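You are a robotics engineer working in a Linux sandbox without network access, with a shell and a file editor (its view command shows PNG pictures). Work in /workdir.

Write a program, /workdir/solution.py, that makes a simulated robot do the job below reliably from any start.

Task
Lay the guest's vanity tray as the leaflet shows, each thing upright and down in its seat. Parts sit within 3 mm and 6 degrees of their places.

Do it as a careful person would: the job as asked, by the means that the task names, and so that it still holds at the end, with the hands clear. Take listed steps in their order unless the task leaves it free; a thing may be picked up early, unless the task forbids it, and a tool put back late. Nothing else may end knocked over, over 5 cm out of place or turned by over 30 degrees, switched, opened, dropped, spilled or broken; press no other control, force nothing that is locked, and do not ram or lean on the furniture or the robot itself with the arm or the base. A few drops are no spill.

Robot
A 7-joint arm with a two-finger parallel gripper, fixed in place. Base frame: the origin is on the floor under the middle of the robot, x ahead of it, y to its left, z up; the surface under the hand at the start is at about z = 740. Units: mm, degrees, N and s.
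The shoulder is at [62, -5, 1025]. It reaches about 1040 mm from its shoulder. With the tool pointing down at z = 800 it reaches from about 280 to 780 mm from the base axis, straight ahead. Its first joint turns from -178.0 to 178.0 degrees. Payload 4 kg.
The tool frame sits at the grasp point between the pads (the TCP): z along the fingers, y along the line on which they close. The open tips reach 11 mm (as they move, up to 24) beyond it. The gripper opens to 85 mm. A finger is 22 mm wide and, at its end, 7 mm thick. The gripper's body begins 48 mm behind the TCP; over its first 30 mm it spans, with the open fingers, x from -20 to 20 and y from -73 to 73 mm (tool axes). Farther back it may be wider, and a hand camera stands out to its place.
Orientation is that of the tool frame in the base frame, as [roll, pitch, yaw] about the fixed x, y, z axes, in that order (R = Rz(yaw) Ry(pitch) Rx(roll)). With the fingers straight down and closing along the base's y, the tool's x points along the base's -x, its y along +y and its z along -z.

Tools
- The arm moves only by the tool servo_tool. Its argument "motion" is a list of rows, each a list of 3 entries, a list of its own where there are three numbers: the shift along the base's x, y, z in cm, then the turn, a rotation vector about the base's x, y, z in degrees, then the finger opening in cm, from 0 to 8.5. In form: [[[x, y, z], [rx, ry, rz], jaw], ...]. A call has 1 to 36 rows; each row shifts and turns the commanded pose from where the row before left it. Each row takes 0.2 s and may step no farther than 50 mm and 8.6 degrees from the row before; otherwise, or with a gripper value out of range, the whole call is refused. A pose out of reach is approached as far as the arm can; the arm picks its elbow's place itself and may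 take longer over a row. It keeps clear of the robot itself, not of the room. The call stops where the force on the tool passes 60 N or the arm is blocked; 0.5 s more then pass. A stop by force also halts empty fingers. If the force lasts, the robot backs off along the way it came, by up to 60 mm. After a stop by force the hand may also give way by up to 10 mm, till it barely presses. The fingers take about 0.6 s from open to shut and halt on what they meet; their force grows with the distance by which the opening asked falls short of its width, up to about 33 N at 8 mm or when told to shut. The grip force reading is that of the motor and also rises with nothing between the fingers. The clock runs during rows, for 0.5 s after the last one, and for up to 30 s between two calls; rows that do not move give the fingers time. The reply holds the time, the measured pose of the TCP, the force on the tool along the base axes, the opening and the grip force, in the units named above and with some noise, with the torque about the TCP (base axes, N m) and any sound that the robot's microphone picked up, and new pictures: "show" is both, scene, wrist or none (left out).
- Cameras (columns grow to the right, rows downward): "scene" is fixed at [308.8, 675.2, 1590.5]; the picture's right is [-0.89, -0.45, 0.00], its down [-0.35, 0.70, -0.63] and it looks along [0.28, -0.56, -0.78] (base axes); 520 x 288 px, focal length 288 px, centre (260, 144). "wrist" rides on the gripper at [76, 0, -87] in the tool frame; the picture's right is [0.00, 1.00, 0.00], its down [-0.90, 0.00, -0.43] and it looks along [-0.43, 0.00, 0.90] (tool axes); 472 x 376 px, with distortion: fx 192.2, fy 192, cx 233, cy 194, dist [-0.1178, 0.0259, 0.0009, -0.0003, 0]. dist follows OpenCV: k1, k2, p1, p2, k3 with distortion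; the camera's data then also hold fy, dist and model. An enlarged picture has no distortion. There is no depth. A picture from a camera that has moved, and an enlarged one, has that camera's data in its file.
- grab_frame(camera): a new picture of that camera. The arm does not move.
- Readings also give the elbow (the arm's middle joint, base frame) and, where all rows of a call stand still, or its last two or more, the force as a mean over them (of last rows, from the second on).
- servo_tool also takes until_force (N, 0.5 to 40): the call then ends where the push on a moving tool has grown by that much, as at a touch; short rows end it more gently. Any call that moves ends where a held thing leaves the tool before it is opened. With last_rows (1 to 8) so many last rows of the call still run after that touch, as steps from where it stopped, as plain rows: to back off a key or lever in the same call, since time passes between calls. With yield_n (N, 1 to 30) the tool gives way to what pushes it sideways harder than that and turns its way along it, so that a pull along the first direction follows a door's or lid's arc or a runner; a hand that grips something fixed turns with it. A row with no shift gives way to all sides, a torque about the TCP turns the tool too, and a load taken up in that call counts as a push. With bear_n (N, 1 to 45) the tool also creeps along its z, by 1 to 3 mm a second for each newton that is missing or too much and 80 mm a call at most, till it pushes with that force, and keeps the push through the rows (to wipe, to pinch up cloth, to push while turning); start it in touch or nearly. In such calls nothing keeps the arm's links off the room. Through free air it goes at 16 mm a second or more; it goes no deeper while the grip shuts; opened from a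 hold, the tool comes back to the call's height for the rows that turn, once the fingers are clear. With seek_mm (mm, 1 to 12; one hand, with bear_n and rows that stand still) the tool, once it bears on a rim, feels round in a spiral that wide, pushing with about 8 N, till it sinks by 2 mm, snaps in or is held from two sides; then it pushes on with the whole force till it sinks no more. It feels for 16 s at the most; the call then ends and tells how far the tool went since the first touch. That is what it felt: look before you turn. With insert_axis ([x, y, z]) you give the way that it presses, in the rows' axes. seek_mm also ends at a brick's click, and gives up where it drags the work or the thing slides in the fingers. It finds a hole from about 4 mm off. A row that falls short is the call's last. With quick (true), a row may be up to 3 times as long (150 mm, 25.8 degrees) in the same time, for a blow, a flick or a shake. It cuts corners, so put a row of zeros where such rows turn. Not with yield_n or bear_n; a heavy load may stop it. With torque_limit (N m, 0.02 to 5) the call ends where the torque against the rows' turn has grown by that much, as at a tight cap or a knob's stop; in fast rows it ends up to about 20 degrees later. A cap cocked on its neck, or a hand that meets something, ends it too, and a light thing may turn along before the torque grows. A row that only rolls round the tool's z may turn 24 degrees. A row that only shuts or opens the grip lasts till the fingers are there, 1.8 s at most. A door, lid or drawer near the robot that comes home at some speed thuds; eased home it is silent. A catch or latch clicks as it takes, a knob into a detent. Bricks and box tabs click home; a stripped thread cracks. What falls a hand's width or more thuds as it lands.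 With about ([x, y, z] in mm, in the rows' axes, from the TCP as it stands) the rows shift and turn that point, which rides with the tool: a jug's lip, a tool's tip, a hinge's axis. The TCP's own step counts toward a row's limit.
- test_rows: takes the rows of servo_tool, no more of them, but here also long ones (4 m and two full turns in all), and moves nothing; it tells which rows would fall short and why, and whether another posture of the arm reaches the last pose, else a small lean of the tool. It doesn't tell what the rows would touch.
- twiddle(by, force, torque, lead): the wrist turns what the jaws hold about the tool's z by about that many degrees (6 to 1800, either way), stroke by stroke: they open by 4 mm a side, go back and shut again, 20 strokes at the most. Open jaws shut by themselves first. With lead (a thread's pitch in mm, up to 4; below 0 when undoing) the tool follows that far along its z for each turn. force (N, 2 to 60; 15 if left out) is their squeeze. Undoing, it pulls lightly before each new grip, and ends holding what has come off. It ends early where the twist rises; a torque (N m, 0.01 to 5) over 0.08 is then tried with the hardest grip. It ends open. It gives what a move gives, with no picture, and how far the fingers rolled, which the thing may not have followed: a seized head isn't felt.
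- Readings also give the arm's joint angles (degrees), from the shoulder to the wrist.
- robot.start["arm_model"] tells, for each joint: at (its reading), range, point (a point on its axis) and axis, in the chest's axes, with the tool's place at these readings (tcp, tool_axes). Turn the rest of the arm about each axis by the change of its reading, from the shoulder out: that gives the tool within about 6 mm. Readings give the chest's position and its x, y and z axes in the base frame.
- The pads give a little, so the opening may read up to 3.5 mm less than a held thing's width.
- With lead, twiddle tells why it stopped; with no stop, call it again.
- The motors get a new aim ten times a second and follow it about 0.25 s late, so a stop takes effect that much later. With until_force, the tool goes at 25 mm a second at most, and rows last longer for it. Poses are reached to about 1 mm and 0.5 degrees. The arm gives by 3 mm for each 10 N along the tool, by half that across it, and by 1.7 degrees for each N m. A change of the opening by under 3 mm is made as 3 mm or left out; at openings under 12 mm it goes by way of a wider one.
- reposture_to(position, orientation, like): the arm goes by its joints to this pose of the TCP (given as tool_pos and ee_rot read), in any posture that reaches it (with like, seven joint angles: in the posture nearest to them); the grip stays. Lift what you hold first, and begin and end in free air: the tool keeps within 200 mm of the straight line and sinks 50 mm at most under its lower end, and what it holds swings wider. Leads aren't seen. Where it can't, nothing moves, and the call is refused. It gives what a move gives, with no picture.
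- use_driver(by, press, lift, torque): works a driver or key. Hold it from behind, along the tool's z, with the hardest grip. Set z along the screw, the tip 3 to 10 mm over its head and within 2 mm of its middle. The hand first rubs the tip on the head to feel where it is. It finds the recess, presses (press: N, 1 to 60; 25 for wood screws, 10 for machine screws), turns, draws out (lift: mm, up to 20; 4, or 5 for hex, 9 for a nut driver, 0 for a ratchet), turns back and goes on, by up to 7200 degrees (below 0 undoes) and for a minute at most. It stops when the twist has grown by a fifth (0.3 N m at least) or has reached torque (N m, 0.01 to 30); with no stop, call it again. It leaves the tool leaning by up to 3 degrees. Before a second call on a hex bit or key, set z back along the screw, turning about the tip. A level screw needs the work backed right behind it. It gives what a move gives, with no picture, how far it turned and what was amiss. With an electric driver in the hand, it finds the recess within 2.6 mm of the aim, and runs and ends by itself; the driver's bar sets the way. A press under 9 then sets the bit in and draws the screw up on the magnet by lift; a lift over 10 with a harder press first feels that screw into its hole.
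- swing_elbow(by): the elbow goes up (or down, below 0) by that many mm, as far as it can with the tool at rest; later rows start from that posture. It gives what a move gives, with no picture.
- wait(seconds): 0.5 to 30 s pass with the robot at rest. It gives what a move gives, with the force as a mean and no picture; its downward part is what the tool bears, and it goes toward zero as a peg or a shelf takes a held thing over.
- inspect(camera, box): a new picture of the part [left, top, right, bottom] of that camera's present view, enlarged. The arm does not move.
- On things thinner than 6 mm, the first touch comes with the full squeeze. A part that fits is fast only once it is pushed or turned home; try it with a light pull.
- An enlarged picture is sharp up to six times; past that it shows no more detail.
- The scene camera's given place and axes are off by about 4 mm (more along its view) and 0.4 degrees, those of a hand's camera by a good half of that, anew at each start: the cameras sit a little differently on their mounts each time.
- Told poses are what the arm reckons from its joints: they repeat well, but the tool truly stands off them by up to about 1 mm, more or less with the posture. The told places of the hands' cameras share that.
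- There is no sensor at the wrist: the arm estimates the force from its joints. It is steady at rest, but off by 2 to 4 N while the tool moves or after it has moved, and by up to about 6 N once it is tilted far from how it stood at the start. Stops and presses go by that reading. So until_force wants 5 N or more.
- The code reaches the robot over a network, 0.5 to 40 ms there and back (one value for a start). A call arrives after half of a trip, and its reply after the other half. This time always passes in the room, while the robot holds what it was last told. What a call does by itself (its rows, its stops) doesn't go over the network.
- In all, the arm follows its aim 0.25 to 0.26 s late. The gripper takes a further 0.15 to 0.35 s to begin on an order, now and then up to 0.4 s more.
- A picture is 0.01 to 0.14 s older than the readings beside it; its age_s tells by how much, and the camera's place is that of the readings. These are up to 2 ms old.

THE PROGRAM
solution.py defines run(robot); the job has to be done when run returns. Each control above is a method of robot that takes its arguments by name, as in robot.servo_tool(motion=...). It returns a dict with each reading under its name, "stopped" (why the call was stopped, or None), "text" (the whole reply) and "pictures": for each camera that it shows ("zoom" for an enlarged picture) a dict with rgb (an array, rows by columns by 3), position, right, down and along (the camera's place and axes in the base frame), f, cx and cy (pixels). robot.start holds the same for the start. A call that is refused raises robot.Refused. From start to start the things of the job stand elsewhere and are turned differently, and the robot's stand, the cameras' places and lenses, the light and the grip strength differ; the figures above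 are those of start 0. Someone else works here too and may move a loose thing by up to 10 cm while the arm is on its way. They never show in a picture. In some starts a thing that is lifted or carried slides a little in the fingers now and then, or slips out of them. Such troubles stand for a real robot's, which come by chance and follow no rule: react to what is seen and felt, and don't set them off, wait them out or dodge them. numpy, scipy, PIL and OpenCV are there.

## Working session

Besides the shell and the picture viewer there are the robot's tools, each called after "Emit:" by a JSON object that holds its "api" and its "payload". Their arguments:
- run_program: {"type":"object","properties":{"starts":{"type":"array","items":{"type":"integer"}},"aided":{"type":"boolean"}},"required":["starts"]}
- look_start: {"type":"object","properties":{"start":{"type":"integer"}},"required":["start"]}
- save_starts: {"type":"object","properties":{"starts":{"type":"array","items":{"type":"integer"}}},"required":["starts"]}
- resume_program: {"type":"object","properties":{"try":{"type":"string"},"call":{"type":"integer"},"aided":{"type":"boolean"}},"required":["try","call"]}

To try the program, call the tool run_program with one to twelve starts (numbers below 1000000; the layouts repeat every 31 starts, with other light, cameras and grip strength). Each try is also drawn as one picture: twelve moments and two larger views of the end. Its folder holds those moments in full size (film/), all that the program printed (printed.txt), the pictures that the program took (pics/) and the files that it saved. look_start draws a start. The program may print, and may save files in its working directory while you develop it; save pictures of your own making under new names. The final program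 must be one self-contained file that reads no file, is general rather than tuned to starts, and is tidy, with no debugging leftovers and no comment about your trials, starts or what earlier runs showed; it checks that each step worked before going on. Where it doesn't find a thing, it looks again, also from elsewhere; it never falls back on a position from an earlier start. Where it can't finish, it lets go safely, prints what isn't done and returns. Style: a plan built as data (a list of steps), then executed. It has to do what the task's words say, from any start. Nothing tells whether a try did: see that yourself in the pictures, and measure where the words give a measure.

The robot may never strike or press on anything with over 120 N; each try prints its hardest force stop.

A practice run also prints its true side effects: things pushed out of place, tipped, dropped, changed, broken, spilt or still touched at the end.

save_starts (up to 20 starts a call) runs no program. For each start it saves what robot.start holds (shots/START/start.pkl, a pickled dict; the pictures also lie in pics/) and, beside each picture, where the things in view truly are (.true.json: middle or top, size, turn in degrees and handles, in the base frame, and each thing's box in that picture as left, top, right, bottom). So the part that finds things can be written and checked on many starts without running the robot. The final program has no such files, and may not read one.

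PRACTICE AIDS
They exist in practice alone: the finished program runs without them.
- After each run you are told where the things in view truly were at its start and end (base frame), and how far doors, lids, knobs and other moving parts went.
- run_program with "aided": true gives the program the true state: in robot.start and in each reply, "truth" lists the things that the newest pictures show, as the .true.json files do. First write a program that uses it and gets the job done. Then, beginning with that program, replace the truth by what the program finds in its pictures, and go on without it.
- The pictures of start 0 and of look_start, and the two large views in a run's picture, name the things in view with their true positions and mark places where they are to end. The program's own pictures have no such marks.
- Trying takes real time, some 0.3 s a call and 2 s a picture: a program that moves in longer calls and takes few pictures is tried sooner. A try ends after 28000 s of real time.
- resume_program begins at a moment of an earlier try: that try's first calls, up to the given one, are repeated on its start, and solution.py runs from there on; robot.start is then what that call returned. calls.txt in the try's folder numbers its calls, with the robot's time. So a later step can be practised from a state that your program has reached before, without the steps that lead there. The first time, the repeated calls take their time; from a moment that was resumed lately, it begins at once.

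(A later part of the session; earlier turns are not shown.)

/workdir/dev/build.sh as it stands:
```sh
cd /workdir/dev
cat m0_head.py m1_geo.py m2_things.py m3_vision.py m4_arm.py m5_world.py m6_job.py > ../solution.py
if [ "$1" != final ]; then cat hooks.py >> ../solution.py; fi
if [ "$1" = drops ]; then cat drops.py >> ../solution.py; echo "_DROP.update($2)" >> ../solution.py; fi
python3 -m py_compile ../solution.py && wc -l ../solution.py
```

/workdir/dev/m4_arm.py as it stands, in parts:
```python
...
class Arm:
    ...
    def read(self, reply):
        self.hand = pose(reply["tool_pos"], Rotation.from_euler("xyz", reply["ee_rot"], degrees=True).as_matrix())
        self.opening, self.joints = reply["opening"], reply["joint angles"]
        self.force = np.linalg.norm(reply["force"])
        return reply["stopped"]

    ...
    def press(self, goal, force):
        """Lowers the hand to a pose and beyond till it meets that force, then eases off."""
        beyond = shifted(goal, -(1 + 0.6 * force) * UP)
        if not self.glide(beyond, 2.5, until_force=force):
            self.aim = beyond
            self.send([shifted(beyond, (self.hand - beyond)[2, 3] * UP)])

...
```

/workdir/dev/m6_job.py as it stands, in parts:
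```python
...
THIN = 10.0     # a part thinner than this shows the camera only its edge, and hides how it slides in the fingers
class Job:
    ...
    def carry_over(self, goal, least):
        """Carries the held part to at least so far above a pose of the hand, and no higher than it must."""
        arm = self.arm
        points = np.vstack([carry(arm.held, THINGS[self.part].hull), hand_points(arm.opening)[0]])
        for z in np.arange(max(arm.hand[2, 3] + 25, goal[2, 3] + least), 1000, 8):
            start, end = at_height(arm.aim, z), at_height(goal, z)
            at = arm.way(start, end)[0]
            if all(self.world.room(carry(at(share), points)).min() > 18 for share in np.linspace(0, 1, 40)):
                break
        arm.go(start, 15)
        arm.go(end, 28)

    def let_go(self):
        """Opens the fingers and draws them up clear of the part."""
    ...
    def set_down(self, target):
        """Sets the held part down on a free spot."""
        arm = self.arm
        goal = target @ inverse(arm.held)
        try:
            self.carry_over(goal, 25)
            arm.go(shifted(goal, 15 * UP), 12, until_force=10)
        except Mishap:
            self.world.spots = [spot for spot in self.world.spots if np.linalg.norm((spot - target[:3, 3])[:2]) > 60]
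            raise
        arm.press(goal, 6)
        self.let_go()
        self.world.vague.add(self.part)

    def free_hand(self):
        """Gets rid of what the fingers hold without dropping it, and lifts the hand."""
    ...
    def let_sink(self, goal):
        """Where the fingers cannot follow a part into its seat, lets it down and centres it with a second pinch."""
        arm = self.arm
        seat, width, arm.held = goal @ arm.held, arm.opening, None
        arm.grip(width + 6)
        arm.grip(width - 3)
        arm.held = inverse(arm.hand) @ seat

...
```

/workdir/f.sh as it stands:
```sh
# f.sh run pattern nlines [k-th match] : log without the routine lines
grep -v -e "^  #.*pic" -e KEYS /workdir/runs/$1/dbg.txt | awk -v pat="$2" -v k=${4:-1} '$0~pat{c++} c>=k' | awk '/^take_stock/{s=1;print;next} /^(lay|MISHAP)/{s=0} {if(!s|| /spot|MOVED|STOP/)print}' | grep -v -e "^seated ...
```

Emit:
{"api": "run_program", "payload": {"starts": [11,13,14,15], "aided": true}}

```text
start 11: the program crashed; ended at 119 s after 57 calls; force stops 0; side effects: vanity divider is still touched; picture: runs/018_start11/film.png
truly, at the start (base frame, mm): vanity tray middle [662.0, 14.0, 751.0], turned -94.0 degrees; divider strip middle [679.0, 263.0, 762.0], turned -154.0 degrees; soap rest middle [586.0, 318.0, 756.0], turned -64.0 degrees; guest soap middle [694.0, 370.0, 760.0], turned -64.0 degrees; lotion miniature middle [626.0, -179.0, 785.0], turned -88.0 degrees; cotton jar middle [715.0, -269.0, 780.0], turned -88.0 degrees; jar stopper middle [625.0, -273.0, 759.0], turned -88.0 degrees; pumice stone middle [553.0, -219.0, 758.0], turned -88.0 degrees; rinsing cup middle [711.0, -175.0, 786.0], turned -88.0 degrees; soap parts tray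 middle [655.0, 313.0, 748.0], turned -64.0 degrees
truly, at the end (base frame, mm): vanity tray middle [662.0, 14.0, 751.0], turned -94.0 degrees; divider strip middle [560.0, 29.0, 1031.0], turned -87.0 degrees; soap rest middle [586.0, 318.0, 756.0], turned -64.0 degrees; guest soap middle [694.0, 370.0, 760.0], turned -64.0 degrees; lotion miniature middle [626.0, -179.0, 785.0], turned -88.0 degrees; cotton jar middle [715.0, -269.0, 780.0], turned -88.0 degrees; jar stopper middle [625.0, -273.0, 759.0], turned -88.0 degrees; pumice stone middle [553.0, -219.0, 758.0], turned -88.0 degrees; rinsing cup middle [711.0, -175.0, 786.0], turned -88.0 degrees; jar parts tray middle [638.0, -226.0, 746.0], turned -88.0 degrees; soap parts tray middle [655.0, 313.0, 748.0], turned -64.0 degrees
Trouble: dropped on purpose.
Traceback (most recent call last):
  File "solution.py", line 1640, in run
    try: _run0(_Rob(robot))
         ~~~~~^^^^^^^^^^^^^
  File "solution.py", line 1553, in run
    worked = job.attempt(job.lay, due[0])
  File "solution.py", line 1534, in attempt
    action(*arguments)
    ~~~~~~^^^^^^^^^^^^
  File "solution.py", line 1622, in g
    try: r = f(*a, **k)
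             ~^^^^^^^^^
  File "solution.py", line 1516, in lay
    if not any(self.move_aside(part) for part in [name, *world.neighbours(name)]):
           ~~~^^^^^^^^^^^^^^^^^^^^^^^^^^^^^^^^^^^^^^^^^^^^^^^^^^^^^^^^^^^^^^^^^^^
  File "solution.py", line 1516, in <genexpr>
    if not any(self.move_aside(part) for part in [name, *world.neighbours(name)]):
               ~~~~~~~~~~~~~~~^^^^^^
  File "solution.py", line 1622, in g
    try: r = f(*a, **k)
             ~^^^^^^^^^
  File "solution.py", line 1497, in move_aside
    self.free_hand()
    ~~~~~~~~~~~~~~^^
  File "solution.py", line 1622, in g
    try: r = f(*a, **k)
             ~^^^^^^^^^
  File "solution.py", line 1385, in free_hand
    self.set_down(target)
    ~~~~~~~~~~~~~^^^^^^^^
  File "solution.py", line 1622, in g
    try: r = f(*a, **k)
             ~^^^^^^^^^
  File "solution.py", line 1364, in set_down
    self.carry_over(goal, 25)
    ~~~~~~~~~~~~~~~^^^^^^^^^^
  File "solution.py", line 1344, in carry_over
    arm.go(start, 15)
           ^^^^^
UnboundLocalError: cannot access local variable 'start' where it is not associated with a value

start 13: the program crashed; ended at 122 s after 59 calls; force stops 0; side effects: vanity divider is still touched; picture: runs/018_start13/film.png
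truly, at the start (base frame, mm): vanity tray middle [718.0, 125.0, 751.0], turned -89.0 degrees; divider strip middle [640.0, 317.0, 762.0], turned -176.0 degrees; soap rest middle [573.0, 402.0, 756.0], turned -86.0 degrees; guest soap middle [693.0, 412.0, 760.0], turned -86.0 degrees; lotion miniature middle [698.0, -87.0, 785.0], turned -75.0 degrees; cotton jar middle [804.0, -156.0, 780.0], turned -75.0 degrees; jar stopper middle [717.0, -179.0, 759.0], turned -75.0 degrees; pumice stone middle [635.0, -143.0, 758.0], turned -75.0 degrees; rinsing cup middle [780.0, -65.0, 786.0], turned -75.0 degrees; jar parts tray middle [720.0, -130.0, 746.0], turned -75.0 degrees
truly, at the end (base frame, mm): vanity tray middle [718.0, 125.0, 751.0], turned -89.0 degrees; divider strip middle [515.0, 219.0, 1028.0], turned -67.0 degrees; soap rest middle [573.0, 402.0, 756.0], turned -86.0 degrees; guest soap middle [693.0, 412.0, 760.0], turned -86.0 degrees; lotion miniature middle [698.0, -87.0, 785.0], turned -75.0 degrees; cotton jar middle [804.0, -156.0, 780.0], turned -75.0 degrees; jar stopper middle [717.0, -179.0, 759.0], turned -75.0 degrees; pumice stone middle [635.0, -143.0, 758.0], turned -75.0 degrees; rinsing cup middle [780.0, -65.0, 786.0], turned -75.0 degrees; soap parts tray middle [636.0, 372.0, 748.0], turned -86.0 degrees
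Trouble: dropped on purpose.
Traceback (most recent call last):
  File "solution.py", line 1640, in run
    try: _run0(_Rob(robot))
         ~~~~~^^^^^^^^^^^^^
  File "solution.py", line 1553, in run
    worked = job.attempt(job.lay, due[0])
  File "solution.py", line 1534, in attempt
    action(*arguments)
    ~~~~~~^^^^^^^^^^^^
  File "solution.py", line 1622, in g
    try: r = f(*a, **k)
             ~^^^^^^^^^
  File "solution.py", line 1516, in lay
    if not any(self.move_aside(part) for part in [name, *world.neighbours(name)]):
           ~~~^^^^^^^^^^^^^^^^^^^^^^^^^^^^^^^^^^^^^^^^^^^^^^^^^^^^^^^^^^^^^^^^^^^
  File "solution.py", line 1516, in <genexpr>
    if not any(self.move_aside(part) for part in [name, *world.neighbours(name)]):
               ~~~~~~~~~~~~~~~^^^^^^
  File "solution.py", line 1622, in g
    try: r = f(*a, **k)
             ~^^^^^^^^^
  File "solution.py", line 1497, in move_aside
    self.free_hand()
    ~~~~~~~~~~~~~~^^
  File "solution.py", line 1622, in g
    try: r = f(*a, **k)
             ~^^^^^^^^^
  File "solution.py", line 1385, in free_hand
    self.set_down(target)
    ~~~~~~~~~~~~~^^^^^^^^
  File "solution.py", line 1622, in g
    try: r = f(*a, **k)
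             ~^^^^^^^^^
  File "solution.py", line 1364, in set_down
    self.carry_over(goal, 25)
    ~~~~~~~~~~~~~~~^^^^^^^^^^
  File "solution.py", line 1344, in carry_over
    arm.go(start, 15)
           ^^^^^
UnboundLocalError: cannot access local variable 'start' where it is not associated with a value

start 14: the program crashed; ended at 278 s after 143 calls; force stops 0; side effects: vanity divider is still touched; picture: runs/018_start14/film.png
truly, at the start (base frame, mm): vanity tray middle [587.0, 120.0, 751.0], turned -94.0 degrees; divider strip middle [551.0, 305.0, 762.0], turned 179.0 degrees; soap rest middle [493.0, 395.0, 756.0], turned -91.0 degrees; guest soap middle [613.0, 394.0, 760.0], turned -91.0 degrees; lotion miniature middle [610.0, -104.0, 785.0], turned -80.0 degrees; cotton jar middle [709.0, -183.0, 780.0], turned -80.0 degrees; jar stopper middle [621.0, -198.0, 759.0], turned -80.0 degrees; pumice stone middle [542.0, -153.0, 758.0], turned -80.0 degrees; rinsing cup middle [694.0, -90.0, 786.0], turned -80.0 degrees; soap parts tray middle [552.0, 360.0, 748.0], turned -91.0 degrees
truly, at the end (base frame, mm): vanity tray middle [581.0, 122.0, 751.0], turned -93.0 degrees; divider strip middle [547.0, 119.0, 1031.0], turned -78.0 degrees; soap rest middle [493.0, 395.0, 756.0], turned -91.0 degrees; guest soap middle [613.0, 394.0, 760.0], turned -91.0 degrees; lotion miniature middle [610.0, -104.0, 785.0], turned -80.0 degrees; cotton jar middle [709.0, -183.0, 780.0], turned -80.0 degrees; jar stopper middle [621.0, -198.0, 759.0], turned -80.0 degrees; pumice stone middle [542.0, -153.0, 758.0], turned -80.0 degrees; rinsing cup middle [694.0, -90.0, 786.0], turned -80.0 degrees; soap parts tray middle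 [552.0, 360.0, 748.0], turned -91.0 degrees; jar parts tray middle [627.0, -149.0, 746.0], turned -80.0 degrees; vanity tray leaflet middle [937.0, 23.0, 873.0], turned -81.0 degrees
Trouble: dropped on purpose.
Trouble: the part slipped out of the fingers.
Trouble: the fingers did not close on the divider strip.
Trouble: the part slipped out of the fingers.
Traceback (most recent call last):
  File "solution.py", line 1640, in run
    try: _run0(_Rob(robot))
         ~~~~~^^^^^^^^^^^^^
  File "solution.py", line 1553, in run
    worked = job.attempt(job.lay, due[0])
  File "solution.py", line 1534, in attempt
    action(*arguments)
    ~~~~~~^^^^^^^^^^^^
  File "solution.py", line 1622, in g
    try: r = f(*a, **k)
             ~^^^^^^^^^
  File "solution.py", line 1516, in lay
    if not any(self.move_aside(part) for part in [name, *world.neighbours(name)]):
           ~~~^^^^^^^^^^^^^^^^^^^^^^^^^^^^^^^^^^^^^^^^^^^^^^^^^^^^^^^^^^^^^^^^^^^
  File "solution.py", line 1516, in <genexpr>
    if not any(self.move_aside(part) for part in [name, *world.neighbours(name)]):
               ~~~~~~~~~~~~~~~^^^^^^
  File "solution.py", line 1622, in g
    try: r = f(*a, **k)
             ~^^^^^^^^^
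  File "solution.py", line 1497, in move_aside
    self.free_hand()
    ~~~~~~~~~~~~~~^^
  File "solution.py", line 1622, in g
    try: r = f(*a, **k)
             ~^^^^^^^^^
  File "solution.py", line 1385, in free_hand
    self.set_down(target)
    ~~~~~~~~~~~~~^^^^^^^^
  File "solution.py", line 1622, in g
    try: r = f(*a, **k)
             ~^^^^^^^^^
  File "solution.py", line 1364, in set_down
    self.carry_over(goal, 25)
    ~~~~~~~~~~~~~~~^^^^^^^^^^
  File "solution.py", line 1344, in carry_over
    arm.go(start, 15)
           ^^^^^
UnboundLocalError: cannot access local variable 'start' where it is not associated with a value

start 15: the program crashed; ended at 116 s after 57 calls; force stops 0; side effects: vanity divider is still touched; picture: runs/018_start15/film.png
truly, at the start (base frame, mm): vanity tray middle [695.0, 97.0, 751.0], turned -74.0 degrees; divider strip middle [645.0, 339.0, 762.0], turned 161.0 degrees; soap rest middle [618.0, 444.0, 756.0], turned -109.0 degrees; guest soap middle [731.0, 405.0, 760.0], turned -109.0 degrees; lotion miniature middle [690.0, -137.0, 785.0], turned -81.0 degrees; cotton jar middle [789.0, -217.0, 780.0], turned -81.0 degrees; jar stopper middle [700.0, -231.0, 759.0], turned -81.0 degrees; pumice stone middle [622.0, -186.0, 758.0], turned -81.0 degrees; rinsing cup middle [774.0, -124.0, 786.0], turned -81.0 degrees
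truly, at the end (base frame, mm): vanity tray middle [695.0, 96.0, 751.0], turned -74.0 degrees; divider strip middle [521.0, 205.0, 1029.0], turned -68.0 degrees; soap rest middle [618.0, 444.0, 756.0], turned -109.0 degrees; guest soap middle [731.0, 405.0, 760.0], turned -109.0 degrees; lotion miniature middle [690.0, -137.0, 785.0], turned -81.0 degrees; cotton jar middle [789.0, -217.0, 780.0], turned -81.0 degrees; jar stopper middle [700.0, -231.0, 759.0], turned -81.0 degrees; pumice stone middle [622.0, -186.0, 758.0], turned -81.0 degrees; rinsing cup middle [774.0, -124.0, 786.0], turned -81.0 degrees; soap parts tray middle [663.0, 391.0, 748.0], turned -109.0 degrees
Trouble: dropped on purpose.
Traceback (most recent call last):
  File "solution.py", line 1640, in run
    try: _run0(_Rob(robot))
         ~~~~~^^^^^^^^^^^^^
  File "solution.py", line 1553, in run
    worked = job.attempt(job.lay, due[0])
  File "solution.py", line 1534, in attempt
    action(*arguments)
    ~~~~~~^^^^^^^^^^^^
  File "solution.py", line 1622, in g
    try: r = f(*a, **k)
             ~^^^^^^^^^
  File "solution.py", line 1516, in lay
    if not any(self.move_aside(part) for part in [name, *world.neighbours(name)]):
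           ~~~^^^^^^^^^^^^^^^^^^^^^^^^^^^^^^^^^^^^^^^^^^^^^^^^^^^^^^^^^^^^^^^^^^^
  File "solution.py", line 1516, in <genexpr>
    if not any(self.move_aside(part) for part in [name, *world.neighbours(name)]):
               ~~~~~~~~~~~~~~~^^^^^^
  File "solution.py", line 1622, in g
    try: r = f(*a, **k)
             ~^^^^^^^^^
  File "solution.py", line 1497, in move_aside
    self.free_hand()
    ~~~~~~~~~~~~~~^^
  File "solution.py", line 1622, in g
    try: r = f(*a, **k)
             ~^^^^^^^^^
  File "solution.py", line 1385, in free_hand
    self.set_down(target)
    ~~~~~~~~~~~~~^^^^^^^^
  File "solution.py", line 1622, in g
    try: r = f(*a, **k)
             ~^^^^^^^^^
  File "solution.py", line 1364, in set_down
    self.carry_over(goal, 25)
    ~~~~~~~~~~~~~~~^^^^^^^^^^
  File "solution.py", line 1344, in carry_over
    arm.go(start, 15)
           ^^^^^
UnboundLocalError: cannot access local variable 'start' where it is not associated with a value
```

```bash
cd /workdir/dev; python3 - <<'E'
s=open('m6_job.py').read()
s=s.replace('''        for z in np.arange(max(arm.hand[2, 3] + 25, goal[2, 3] + least), 1000, 8):
''','''        lowest = max(arm.hand[2, 3] + 25, goal[2, 3] + least)
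        for z in [lowest, *np.arange(lowest + 8, 1000, 8)]:
''')
open('m6_job.py','w').write(s)
E
cd ..; bash f.sh 018_start11 "^move_aside" 40 1 150; echo; grep -e MOVED -e STOP -e MISHAP -e NOTE -e "^take " -e ^tip_over -e "TRUTH van" runs/018_start14/dbg.txt | grep -v "seated false" | sed 's/\[[0-9.]*, [0-9.]*\] was/was/; s/\.0//g; s/^ *//' | cut -c1-110
```

```text
move_aside divider strip
grasp_by_edge divider strip
   NOTE lean 0 opening 59.88443140459679 target 
approach divider strip
  #46 t=97 31 [636.4, 28.3, 904.7] [179.8, -2.8, 87.1] F [0.7, 0.8, 0.7] op 60.4 J-19,50,-44,68,31,72,64  
      fit divider strip (5, 5, 0, 0, 0, 2.6) q=0.83/0.48 [619.4, 31.0, 762.2] yaw 87.2 tilt 89.1 by [-0.3, 0.8, 0.0]
  #48 t=98 4 [637.5, 29.7, 796.9] [179.8, -2.8, 87.0] F [0.3, 1.6, 1.0] op 60.4 J-18,57,-40,75,36,59,60  
      fit divider strip (5, 5, 0, 0, 0, 2.6) q=0.81/0.57 [619.0, 31.1, 762.2] yaw 86.9 tilt 89.1 by [-0.3, 0.1, 0.0]
  #50 t=100 4 until=8 [637.1, 29.1, 783.2] [179.8, -2.8, 87.0] F [-0.3, 0.5, -1.1] op 60.4 J-18,58,-40,75,36,58,60  
take divider strip
  #51 t=101 1 [637.2, 29.2, 783.0] [179.8, -2.8, 87.0] F [-0.5, 0.4, -1.1] op 36.0 J-18,58,-39,75,36,58,60  
tip_over divider strip
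  #52 t=104 11 [637.1, 29.1, 905.5] [179.8, -2.8, 87.0] F [0.6, -0.8, 0.3] op 36.0 J-19,50,-45,68,31,72,63  
      TRUTH divider strip [637.0, 30.0, 884.0] yaw -93.0 tilt 89 [876.0, 892.0] was [637.0, 30.0, 762.0]
  #53 t=106 7 [559.4, 28.4, 1020.5] [-179.8, -0.2, 93.0] F [0.2, 1.7, -1.1] op 36.0 J-24,35,-50,73,26,82,69  
      TRUTH divider strip [559.0, 28.0, 999.0] yaw -87.0 tilt 89 [995.0, 1003.0] was [637.0, 30.0, 884.0]
  #54 t=112 18 [779.0, 39.2, 1100.3] [65.1, -0.1, 92.9] F [-0.3, 0.5, -1.5] op 36.0 J15,55,18,108,-8,-96,76  
      TRUTH divider strip [798.0, 39.0, 1109.0] yaw -87.0 tilt 156 [1091.0, 1128.0] was [559.0, 28.0, 999.0]
  #55 t=113 1 [778.2, 39.7, 1100.0] [65.1, -0.1, 92.9] F [0.5, -0.1, -0.8] op 44.0 J15,55,17,108,-8,-96,76  
      MOVED divider strip [777.0, 39.0, 1078.0] yaw -87.0 tilt 65 [1068.0, 1089.0] was [798.0, 39.0, 1109.0]
  #56 t=114 1 [778.2, 39.8, 1099.9] [65.1, -0.1, 92.9] F [0.5, -0.1, -0.5] op 5.6 J15,55,17,108,-8,-96,76  
      MOVED divider strip [768.0, 39.0, 1095.0] yaw -87.0 tilt 65 [1085.0, 1106.0] was [777.0, 39.0, 1078.0]
  #57 t=119 18 [559.8, 28.7, 1020.4] [-179.9, 0.0, 92.8] F [1.3, 1.4, 1.1] op 5.6 J-7,28,-18,74,9,78,82  
      TRUTH divider strip [560.0, 29.0, 1031.0] yaw -87.0 tilt 180 [1013.0, 1050.0] was [768.0, 39.0, 1095.0]
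free_hand
set_down
END cpu 17.9

take divider strip
NOTE DROP divider strip h 59 tilt 0
MOVED divider strip [600, 136, 758] yaw -104 tilt 91 was [576, 146, 813]
MISHAP lay dropped on purpose
NOTE lean 0 opening 59.886450986866436 target 
take divider strip
TRUTH vanity tray [583, 121, 751] yaw -93 tilt 0 was [587, 120, 751]
tip_over divider strip
STOP stopped in row 8: the held thing left the tool; the commanded pose is now the measured one
MISHAP tip_over the part slipped out of the fingers
MOVED divider strip [605, 133, 763] yaw -106 tilt 73 was [606, 133, 763]
NOTE lean -0 opening 59.74061490133617 target 
take divider strip
MOVED divider strip [604, 133, 765] yaw -106 tilt 62 was [605, 133, 763]
MISHAP take the fingers did not close on the divider strip
MOVED divider strip [604, 133, 762] yaw -106 tilt 73 was [604, 133, 765]
NOTE lean -0 opening 59.77360571257914 target 
take divider strip
tip_over divider strip
STOP stopped in row 11: the held thing left the tool; the commanded pose is now the measured one
MISHAP tip_over the part slipped out of the fingers
NOTE lean 0 opening 59.82631784333084 target 
take divider strip
tip_over divider strip
MOVED divider strip [762, 167, 1079] yaw -77 tilt 115 was [781, 171, 1109]
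MOVED divider strip [753, 165, 1096] yaw -77 tilt 115 was [762, 167, 1079]
```

```bash
cd /workdir/dev; python3 - <<'E'
s=open('m6_job.py').read()
s=s.replace('''        arm.press(goal, 6)
        self.let_go()
''','''        arm.press(goal, 6)
        if arm.opening < THIN:
            self.let_sink(goal)
        self.let_go()
''')
s=s.replace('"""Where the fingers cannot follow a part into its seat, lets it down and centres it with a second pinch."""','"""Lets a part drop the last bit between the fingers, and squares it with a second pinch."""')
open('m6_job.py','w').write(s)
E
bash build.sh drops "p=1,parts=['strip','rest','stopper'],far=1,seed=2"
cat > ../ev.sh <<'E'
for d in /workdir/runs/$1*; do echo "== $(basename $d)"; grep -h -e MOVED -e SLID -e STOP -e MISHAP -e NOTE $d/dbg.txt | grep -v -e "on purpose" -e "NOTE reposture" | sed 's/\[[0-9.]*, [0-9.]*\] was/was/; s/\.0\b//g; s/^ *//; s/\(\.[0-9]\)[0-9]*/\1/g; s/; the commanded.*//' | cut -c1-120 | head -${2:-14}; done
E
```

```text
1686 ../solution.py
```

Emit:
{"api": "run_program", "payload": {"starts": [11,13,15,16], "aided": true}}

```text
start 11: the program ran to its end; ended at 1051 s after 584 calls; force stops 0; side effects: none; picture: runs/019_start11/film.png
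truly, at the start (base frame, mm): vanity tray middle [662.0, 14.0, 751.0], turned -94.0 degrees; divider strip middle [679.0, 263.0, 762.0], turned -154.0 degrees; soap rest middle [586.0, 318.0, 756.0], turned -64.0 degrees; guest soap middle [694.0, 370.0, 760.0], turned -64.0 degrees; lotion miniature middle [626.0, -179.0, 785.0], turned -88.0 degrees; cotton jar middle [715.0, -269.0, 780.0], turned -88.0 degrees; jar stopper middle [625.0, -273.0, 759.0], turned -88.0 degrees; pumice stone middle [553.0, -219.0, 758.0], turned -88.0 degrees; rinsing cup middle [711.0, -175.0, 786.0], turned -88.0 degrees; soap parts tray middle [655.0, 313.0, 748.0], turned -64.0 degrees
truly, at the end (base frame, mm): vanity tray middle [665.0, 13.0, 751.0], turned -94.0 degrees; divider strip middle [658.0, 13.0, 764.0], turned -94.0 degrees; soap rest middle [718.0, 60.0, 758.0], turned -93.0 degrees; guest soap middle [718.0, 58.0, 766.0], turned -94.0 degrees; lotion miniature middle [716.0, 7.0, 787.0], turned -76.0 degrees; cotton jar middle [712.0, -49.0, 782.0], turned -1.0 degrees; jar stopper middle [712.0, -50.0, 825.0], turned 12.0 degrees; pumice stone middle [607.0, -24.0, 760.0], turned 86.0 degrees; rinsing cup middle [612.0, 66.0, 788.0], turned -62.0 degrees; jar parts tray middle [638.0, -226.0, 746.0], turned -88.0 degrees; soap parts tray middle [655.0, 313.0, 748.0], turned -64.0 degrees
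Trouble: dropped on purpose.
Trouble: the divider strip could not be seated.
Trouble: dropped on purpose.
Trouble: dropped on purpose.
The tray is laid.

start 13: the program ran to its end; ended at 746 s after 395 calls; force stops 0; side effects: none; picture: runs/019_start13/film.png
truly, at the start (base frame, mm): vanity tray middle [718.0, 125.0, 751.0], turned -89.0 degrees; divider strip middle [640.0, 317.0, 762.0], turned -176.0 degrees; soap rest middle [573.0, 402.0, 756.0], turned -86.0 degrees; guest soap middle [693.0, 412.0, 760.0], turned -86.0 degrees; lotion miniature middle [698.0, -87.0, 785.0], turned -75.0 degrees; cotton jar middle [804.0, -156.0, 780.0], turned -75.0 degrees; jar stopper middle [717.0, -179.0, 759.0], turned -75.0 degrees; pumice stone middle [635.0, -143.0, 758.0], turned -75.0 degrees; rinsing cup middle [780.0, -65.0, 786.0], turned -75.0 degrees; jar parts tray middle [720.0, -130.0, 746.0], turned -75.0 degrees
truly, at the end (base frame, mm): vanity tray middle [719.0, 124.0, 751.0], turned -88.0 degrees; divider strip middle [712.0, 123.0, 764.0], turned -88.0 degrees; soap rest middle [768.0, 176.0, 758.0], turned -88.0 degrees; guest soap middle [768.0, 175.0, 766.0], turned -88.0 degrees; lotion miniature middle [770.0, 122.0, 787.0], turned -59.0 degrees; cotton jar middle [772.0, 66.0, 782.0], turned 1.0 degrees; jar stopper middle [772.0, 66.0, 825.0], turned -62.0 degrees; pumice stone middle [664.0, 81.0, 760.0], turned 91.0 degrees; rinsing cup middle [662.0, 173.0, 788.0], turned -22.0 degrees; soap parts tray middle [636.0, 372.0, 748.0], turned -86.0 degrees; jar parts tray middle [720.0, -130.0, 746.0], turned -75.0 degrees
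Trouble: dropped on purpose.
Trouble: dropped on purpose.
Trouble: dropped on purpose.
The tray is laid.

start 15: the program ran to its end; ended at 635 s after 363 calls; force stops 0; side effects: none; picture: runs/019_start15/film.png
truly, at the start (base frame, mm): vanity tray middle [695.0, 97.0, 751.0], turned -74.0 degrees; divider strip middle [645.0, 339.0, 762.0], turned 161.0 degrees; soap rest middle [618.0, 444.0, 756.0], turned -109.0 degrees; guest soap middle [731.0, 405.0, 760.0], turned -109.0 degrees; lotion miniature middle [690.0, -137.0, 785.0], turned -81.0 degrees; cotton jar middle [789.0, -217.0, 780.0], turned -81.0 degrees; jar stopper middle [700.0, -231.0, 759.0], turned -81.0 degrees; pumice stone middle [622.0, -186.0, 758.0], turned -81.0 degrees; rinsing cup middle [774.0, -124.0, 786.0], turned -81.0 degrees
truly, at the end (base frame, mm): vanity tray middle [696.0, 96.0, 751.0], turned -74.0 degrees; divider strip middle [689.0, 95.0, 764.0], turned 106.0 degrees; soap rest middle [732.0, 159.0, 758.0], turned -74.0 degrees; guest soap middle [730.0, 158.0, 766.0], turned -74.0 degrees; lotion miniature middle [746.0, 107.0, 787.0], turned -50.0 degrees; cotton jar middle [762.0, 54.0, 782.0], turned -80.0 degrees; jar stopper middle [762.0, 54.0, 825.0], turned -36.0 degrees; pumice stone middle [654.0, 40.0, 760.0], turned -74.0 degrees; rinsing cup middle [628.0, 129.0, 788.0], turned -50.0 degrees; soap parts tray middle [663.0, 391.0, 748.0], turned -109.0 degrees
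Trouble: dropped on purpose.
Trouble: dropped on purpose.
Trouble: dropped on purpose.
The tray is laid.

start 16: the program ran to its end; ended at 738 s after 396 calls; force stops 0; side effects: none; picture: runs/019_start16/film.png
truly, at the start (base frame, mm): vanity tray middle [636.0, 104.0, 751.0], turned -90.0 degrees; divider strip middle [587.0, 320.0, 762.0], turned 158.0 degrees; soap rest middle [565.0, 426.0, 756.0], turned -112.0 degrees; guest soap middle [676.0, 381.0, 760.0], turned -112.0 degrees; lotion miniature middle [674.0, -170.0, 785.0], turned -94.0 degrees; cotton jar middle [752.0, -269.0, 780.0], turned -94.0 degrees; jar stopper middle [663.0, -263.0, 759.0], turned -94.0 degrees; pumice stone middle [596.0, -202.0, 758.0], turned -94.0 degrees; rinsing cup middle [759.0, -175.0, 786.0], turned -94.0 degrees; soap parts tray middle [608.0, 371.0, 748.0], turned -112.0 degrees
truly, at the end (base frame, mm): vanity tray middle [637.0, 104.0, 751.0], turned -90.0 degrees; divider strip middle [630.0, 104.0, 764.0], turned -90.0 degrees; soap rest middle [688.0, 154.0, 758.0], turned -90.0 degrees; guest soap middle [688.0, 154.0, 766.0], turned -89.0 degrees; lotion miniature middle [689.0, 102.0, 787.0], turned -79.0 degrees; cotton jar middle [688.0, 45.0, 782.0], turned 12.0 degrees; jar stopper middle [688.0, 45.0, 825.0], turned 11.0 degrees; pumice stone middle [582.0, 63.0, 760.0], turned 90.0 degrees; rinsing cup middle [580.0, 153.0, 788.0], turned -59.0 degrees; soap parts tray middle [608.0, 371.0, 748.0], turned -112.0 degrees; jar parts tray middle [681.0, -217.0, 746.0], turned -94.0 degrees
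Trouble: dropped on purpose.
Trouble: dropped on purpose.
Trouble: the part slipped out of the fingers.
Trouble: dropped on purpose.
The tray is laid.
```

```bash
cd /workdir; bash ev.sh 019 34
```

```text
== 019_start11
NOTE DROP divider strip h 55 tilt 0
MOVED divider strip [637, 89, 765] yaw -115 tilt 87 was [661, 87, 814]
MOVED divider strip [637, 89, 764] yaw -115 tilt 90 was [637, 89, 765]
NOTE seated false divider strip
NOTE lean -0 opening 59.8 target 
MOVED divider strip [635, 90, 764] yaw -115 tilt 90 was [637, 89, 764]
MOVED divider strip [772, 116, 1077] yaw 98 tilt 116 was [790, 118, 1107]
MOVED divider strip [763, 114, 1095] yaw 98 tilt 115 was [772, 116, 1077]
MOVED divider strip [495, 164, 764] yaw -159 tilt 5 was [496, 164, 773]
NOTE lean 0 opening 29.4 target [495, 165, 740] yaw 20.8 tilt 0
MOVED divider strip [495, 165, 764] yaw -159 tilt 5 was [496, 165, 770]
NOTE lean 0 opening 29.4 target [495, 165, 740] yaw 20.8 tilt 0
MOVED divider strip [495, 166, 764] yaw -160 tilt 5 was [497, 166, 770]
MOVED divider strip [495, 164, 764] yaw -159 tilt 5 was [495, 166, 764]
NOTE lean 0 opening 29.4 target [495, 165, 740] yaw 20.8 tilt 0
MOVED divider strip [495, 166, 764] yaw -160 tilt 5 was [497, 166, 770]
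NOTE lean 0 opening 29.4 target [495, 165, 740] yaw 20.8 tilt 0
MOVED divider strip [496, 165, 764] yaw -160 tilt 5 was [497, 165, 770]
NOTE lean 0 opening 29.4 target [495, 165, 740] yaw 20.8 tilt 0
MOVED divider strip [495, 166, 764] yaw -160 tilt 5 was [496, 165, 769]
NOTE lean 0 opening 29.4 target [495, 165, 740] yaw 20.8 tilt 0
MOVED divider strip [495, 166, 764] yaw -160 tilt 5 was [496, 165, 768]
MOVED divider strip [495, 164, 764] yaw -159 tilt 5 was [495, 166, 764]
NOTE lean 0 opening 29.4 target [495, 165, 740] yaw 20.8 tilt 0
MOVED divider strip [495, 165, 764] yaw -160 tilt 5 was [497, 166, 770]
MISHAP lay the divider strip could not be seated
NOTE lean 0 opening 29.4 target [485, -35, 740] yaw -49.7 tilt 0
NOTE DROP soap rest h 37 tilt 0
MOVED soap rest [633, 221, 766] yaw -64 tilt 23 was [630, 232, 788]
NOTE seated false soap rest
NOTE lean 0 opening 78.2 target [495, 165, 740] yaw 110.8 tilt 0
NOTE approach false soap rest
NOTE lean 0 opening 78.2 target [495, 165, 740] yaw 110.8 tilt 0
NOTE DROP jar stopper h 48 tilt 0
== 019_start13
NOTE DROP divider strip h 30 tilt 0
MOVED divider strip [657, 253, 763] yaw -135 tilt 92 was [672, 230, 813]
NOTE seated false divider strip
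NOTE lean -0 opening 60.0 target 
MOVED divider strip [719, 304, 1078] yaw -67 tilt 64 was [736, 312, 1108]
MOVED divider strip [713, 302, 1097] yaw -67 tilt 65 was [719, 304, 1078]
MOVED divider strip [540, 120, 758] yaw -121 tilt 180 was [540, 119, 771]
MOVED soap rest [600, 389, 756] yaw -86 tilt 0 was [573, 402, 756]
NOTE approach false soap rest
NOTE DROP soap rest h 48 tilt 0
MOVED soap rest [707, 257, 769] yaw -71 tilt 10 was [709, 240, 828]
NOTE seated false soap rest
NOTE lean 15 opening 78.2 target [540, 105, 740] yaw 102.3 tilt 0
NOTE DROP jar stopper h 34 tilt 0
MOVED jar stopper [733, -52, 759] yaw -117 tilt 138 was [736, -60, 875]
NOTE seated false jar stopper
NOTE no grasp
NOTE move_aside false jar stopper
NOTE lean 45 opening 80 target [585, 395, 744] yaw 67 tilt 0
MOVED jar stopper [735, -51, 759] yaw -114 tilt 138 was [733, -52, 759]
NOTE lean 135 opening 72.8 target [543.9, 115.8, 764.2] yaw -164.8 tilt 90
MOVED jar stopper [548, 93, 755] yaw -48 tilt 0 was [540, 129, 764]
== 019_start15
NOTE DROP divider strip h 47 tilt 0
MOVED divider strip [689, 109, 773] yaw 109 tilt 5 was [685, 113, 814]
NOTE seated false divider strip
NOTE lean 0 opening 29.4 target [545, 240, 740] yaw -153.7 tilt 0
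NOTE DROP soap rest h 48 tilt 0
MOVED soap rest [682, 255, 759] yaw -106 tilt 15 was [682, 273, 787]
NOTE seated false soap rest
NOTE lean 0 opening 85 target [545, 240, 740] yaw 26.3 tilt 0
NOTE DROP jar stopper h 58 tilt 0
MOVED jar stopper [742, -21, 761] yaw -61 tilt 21 was [744, -10, 854]
NOTE seated false jar stopper
NOTE lean 30 opening 72.8 target [540, -35, 740] yaw 40.8 tilt 0
MOVED jar stopper [744, -20, 761] yaw -61 tilt 21 was [742, -21, 761]
== 019_start16
NOTE DROP divider strip h 54 tilt 0
MOVED divider strip [605, 245, 763] yaw -144 tilt 93 was [606, 220, 813]
NOTE seated false divider strip
NOTE lean 0 opening 47.9 target 
MOVED divider strip [709, 319, 1077] yaw -64 tilt 66 was [730, 328, 1110]
MOVED divider strip [702, 316, 1096] yaw -65 tilt 65 was [709, 319, 1077]
MOVED divider strip [494, -75, 758] yaw 170 tilt 180 was [494, -75, 770]
NOTE DROP soap rest h 55 tilt 0
MOVED soap rest [641, 242, 763] yaw -101 tilt 21 was [646, 246, 812]
NOTE seated false soap rest
NOTE lean 0 opening 85 target [575, 410, 744] yaw 38.5 tilt 0
STOP stopped in row 5: the held thing left the tool
MISHAP put the part slipped out of the fingers
NOTE seated false cotton jar
NOTE DROP jar stopper h 35 tilt 0
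MOVED jar stopper [626, -92, 757] yaw -71 tilt 7 was [688, 28, 865]
NOTE seated false jar stopper
NOTE lean 0 opening 72.8 target [575, 410, 744] yaw -51.5 tilt 0
SLID jar stopper [0.1, 0.1, 2.4] tilt 0 was 0
SLID rinsing cup [0.5, -0.1, 2.3] tilt 0 was 1
```

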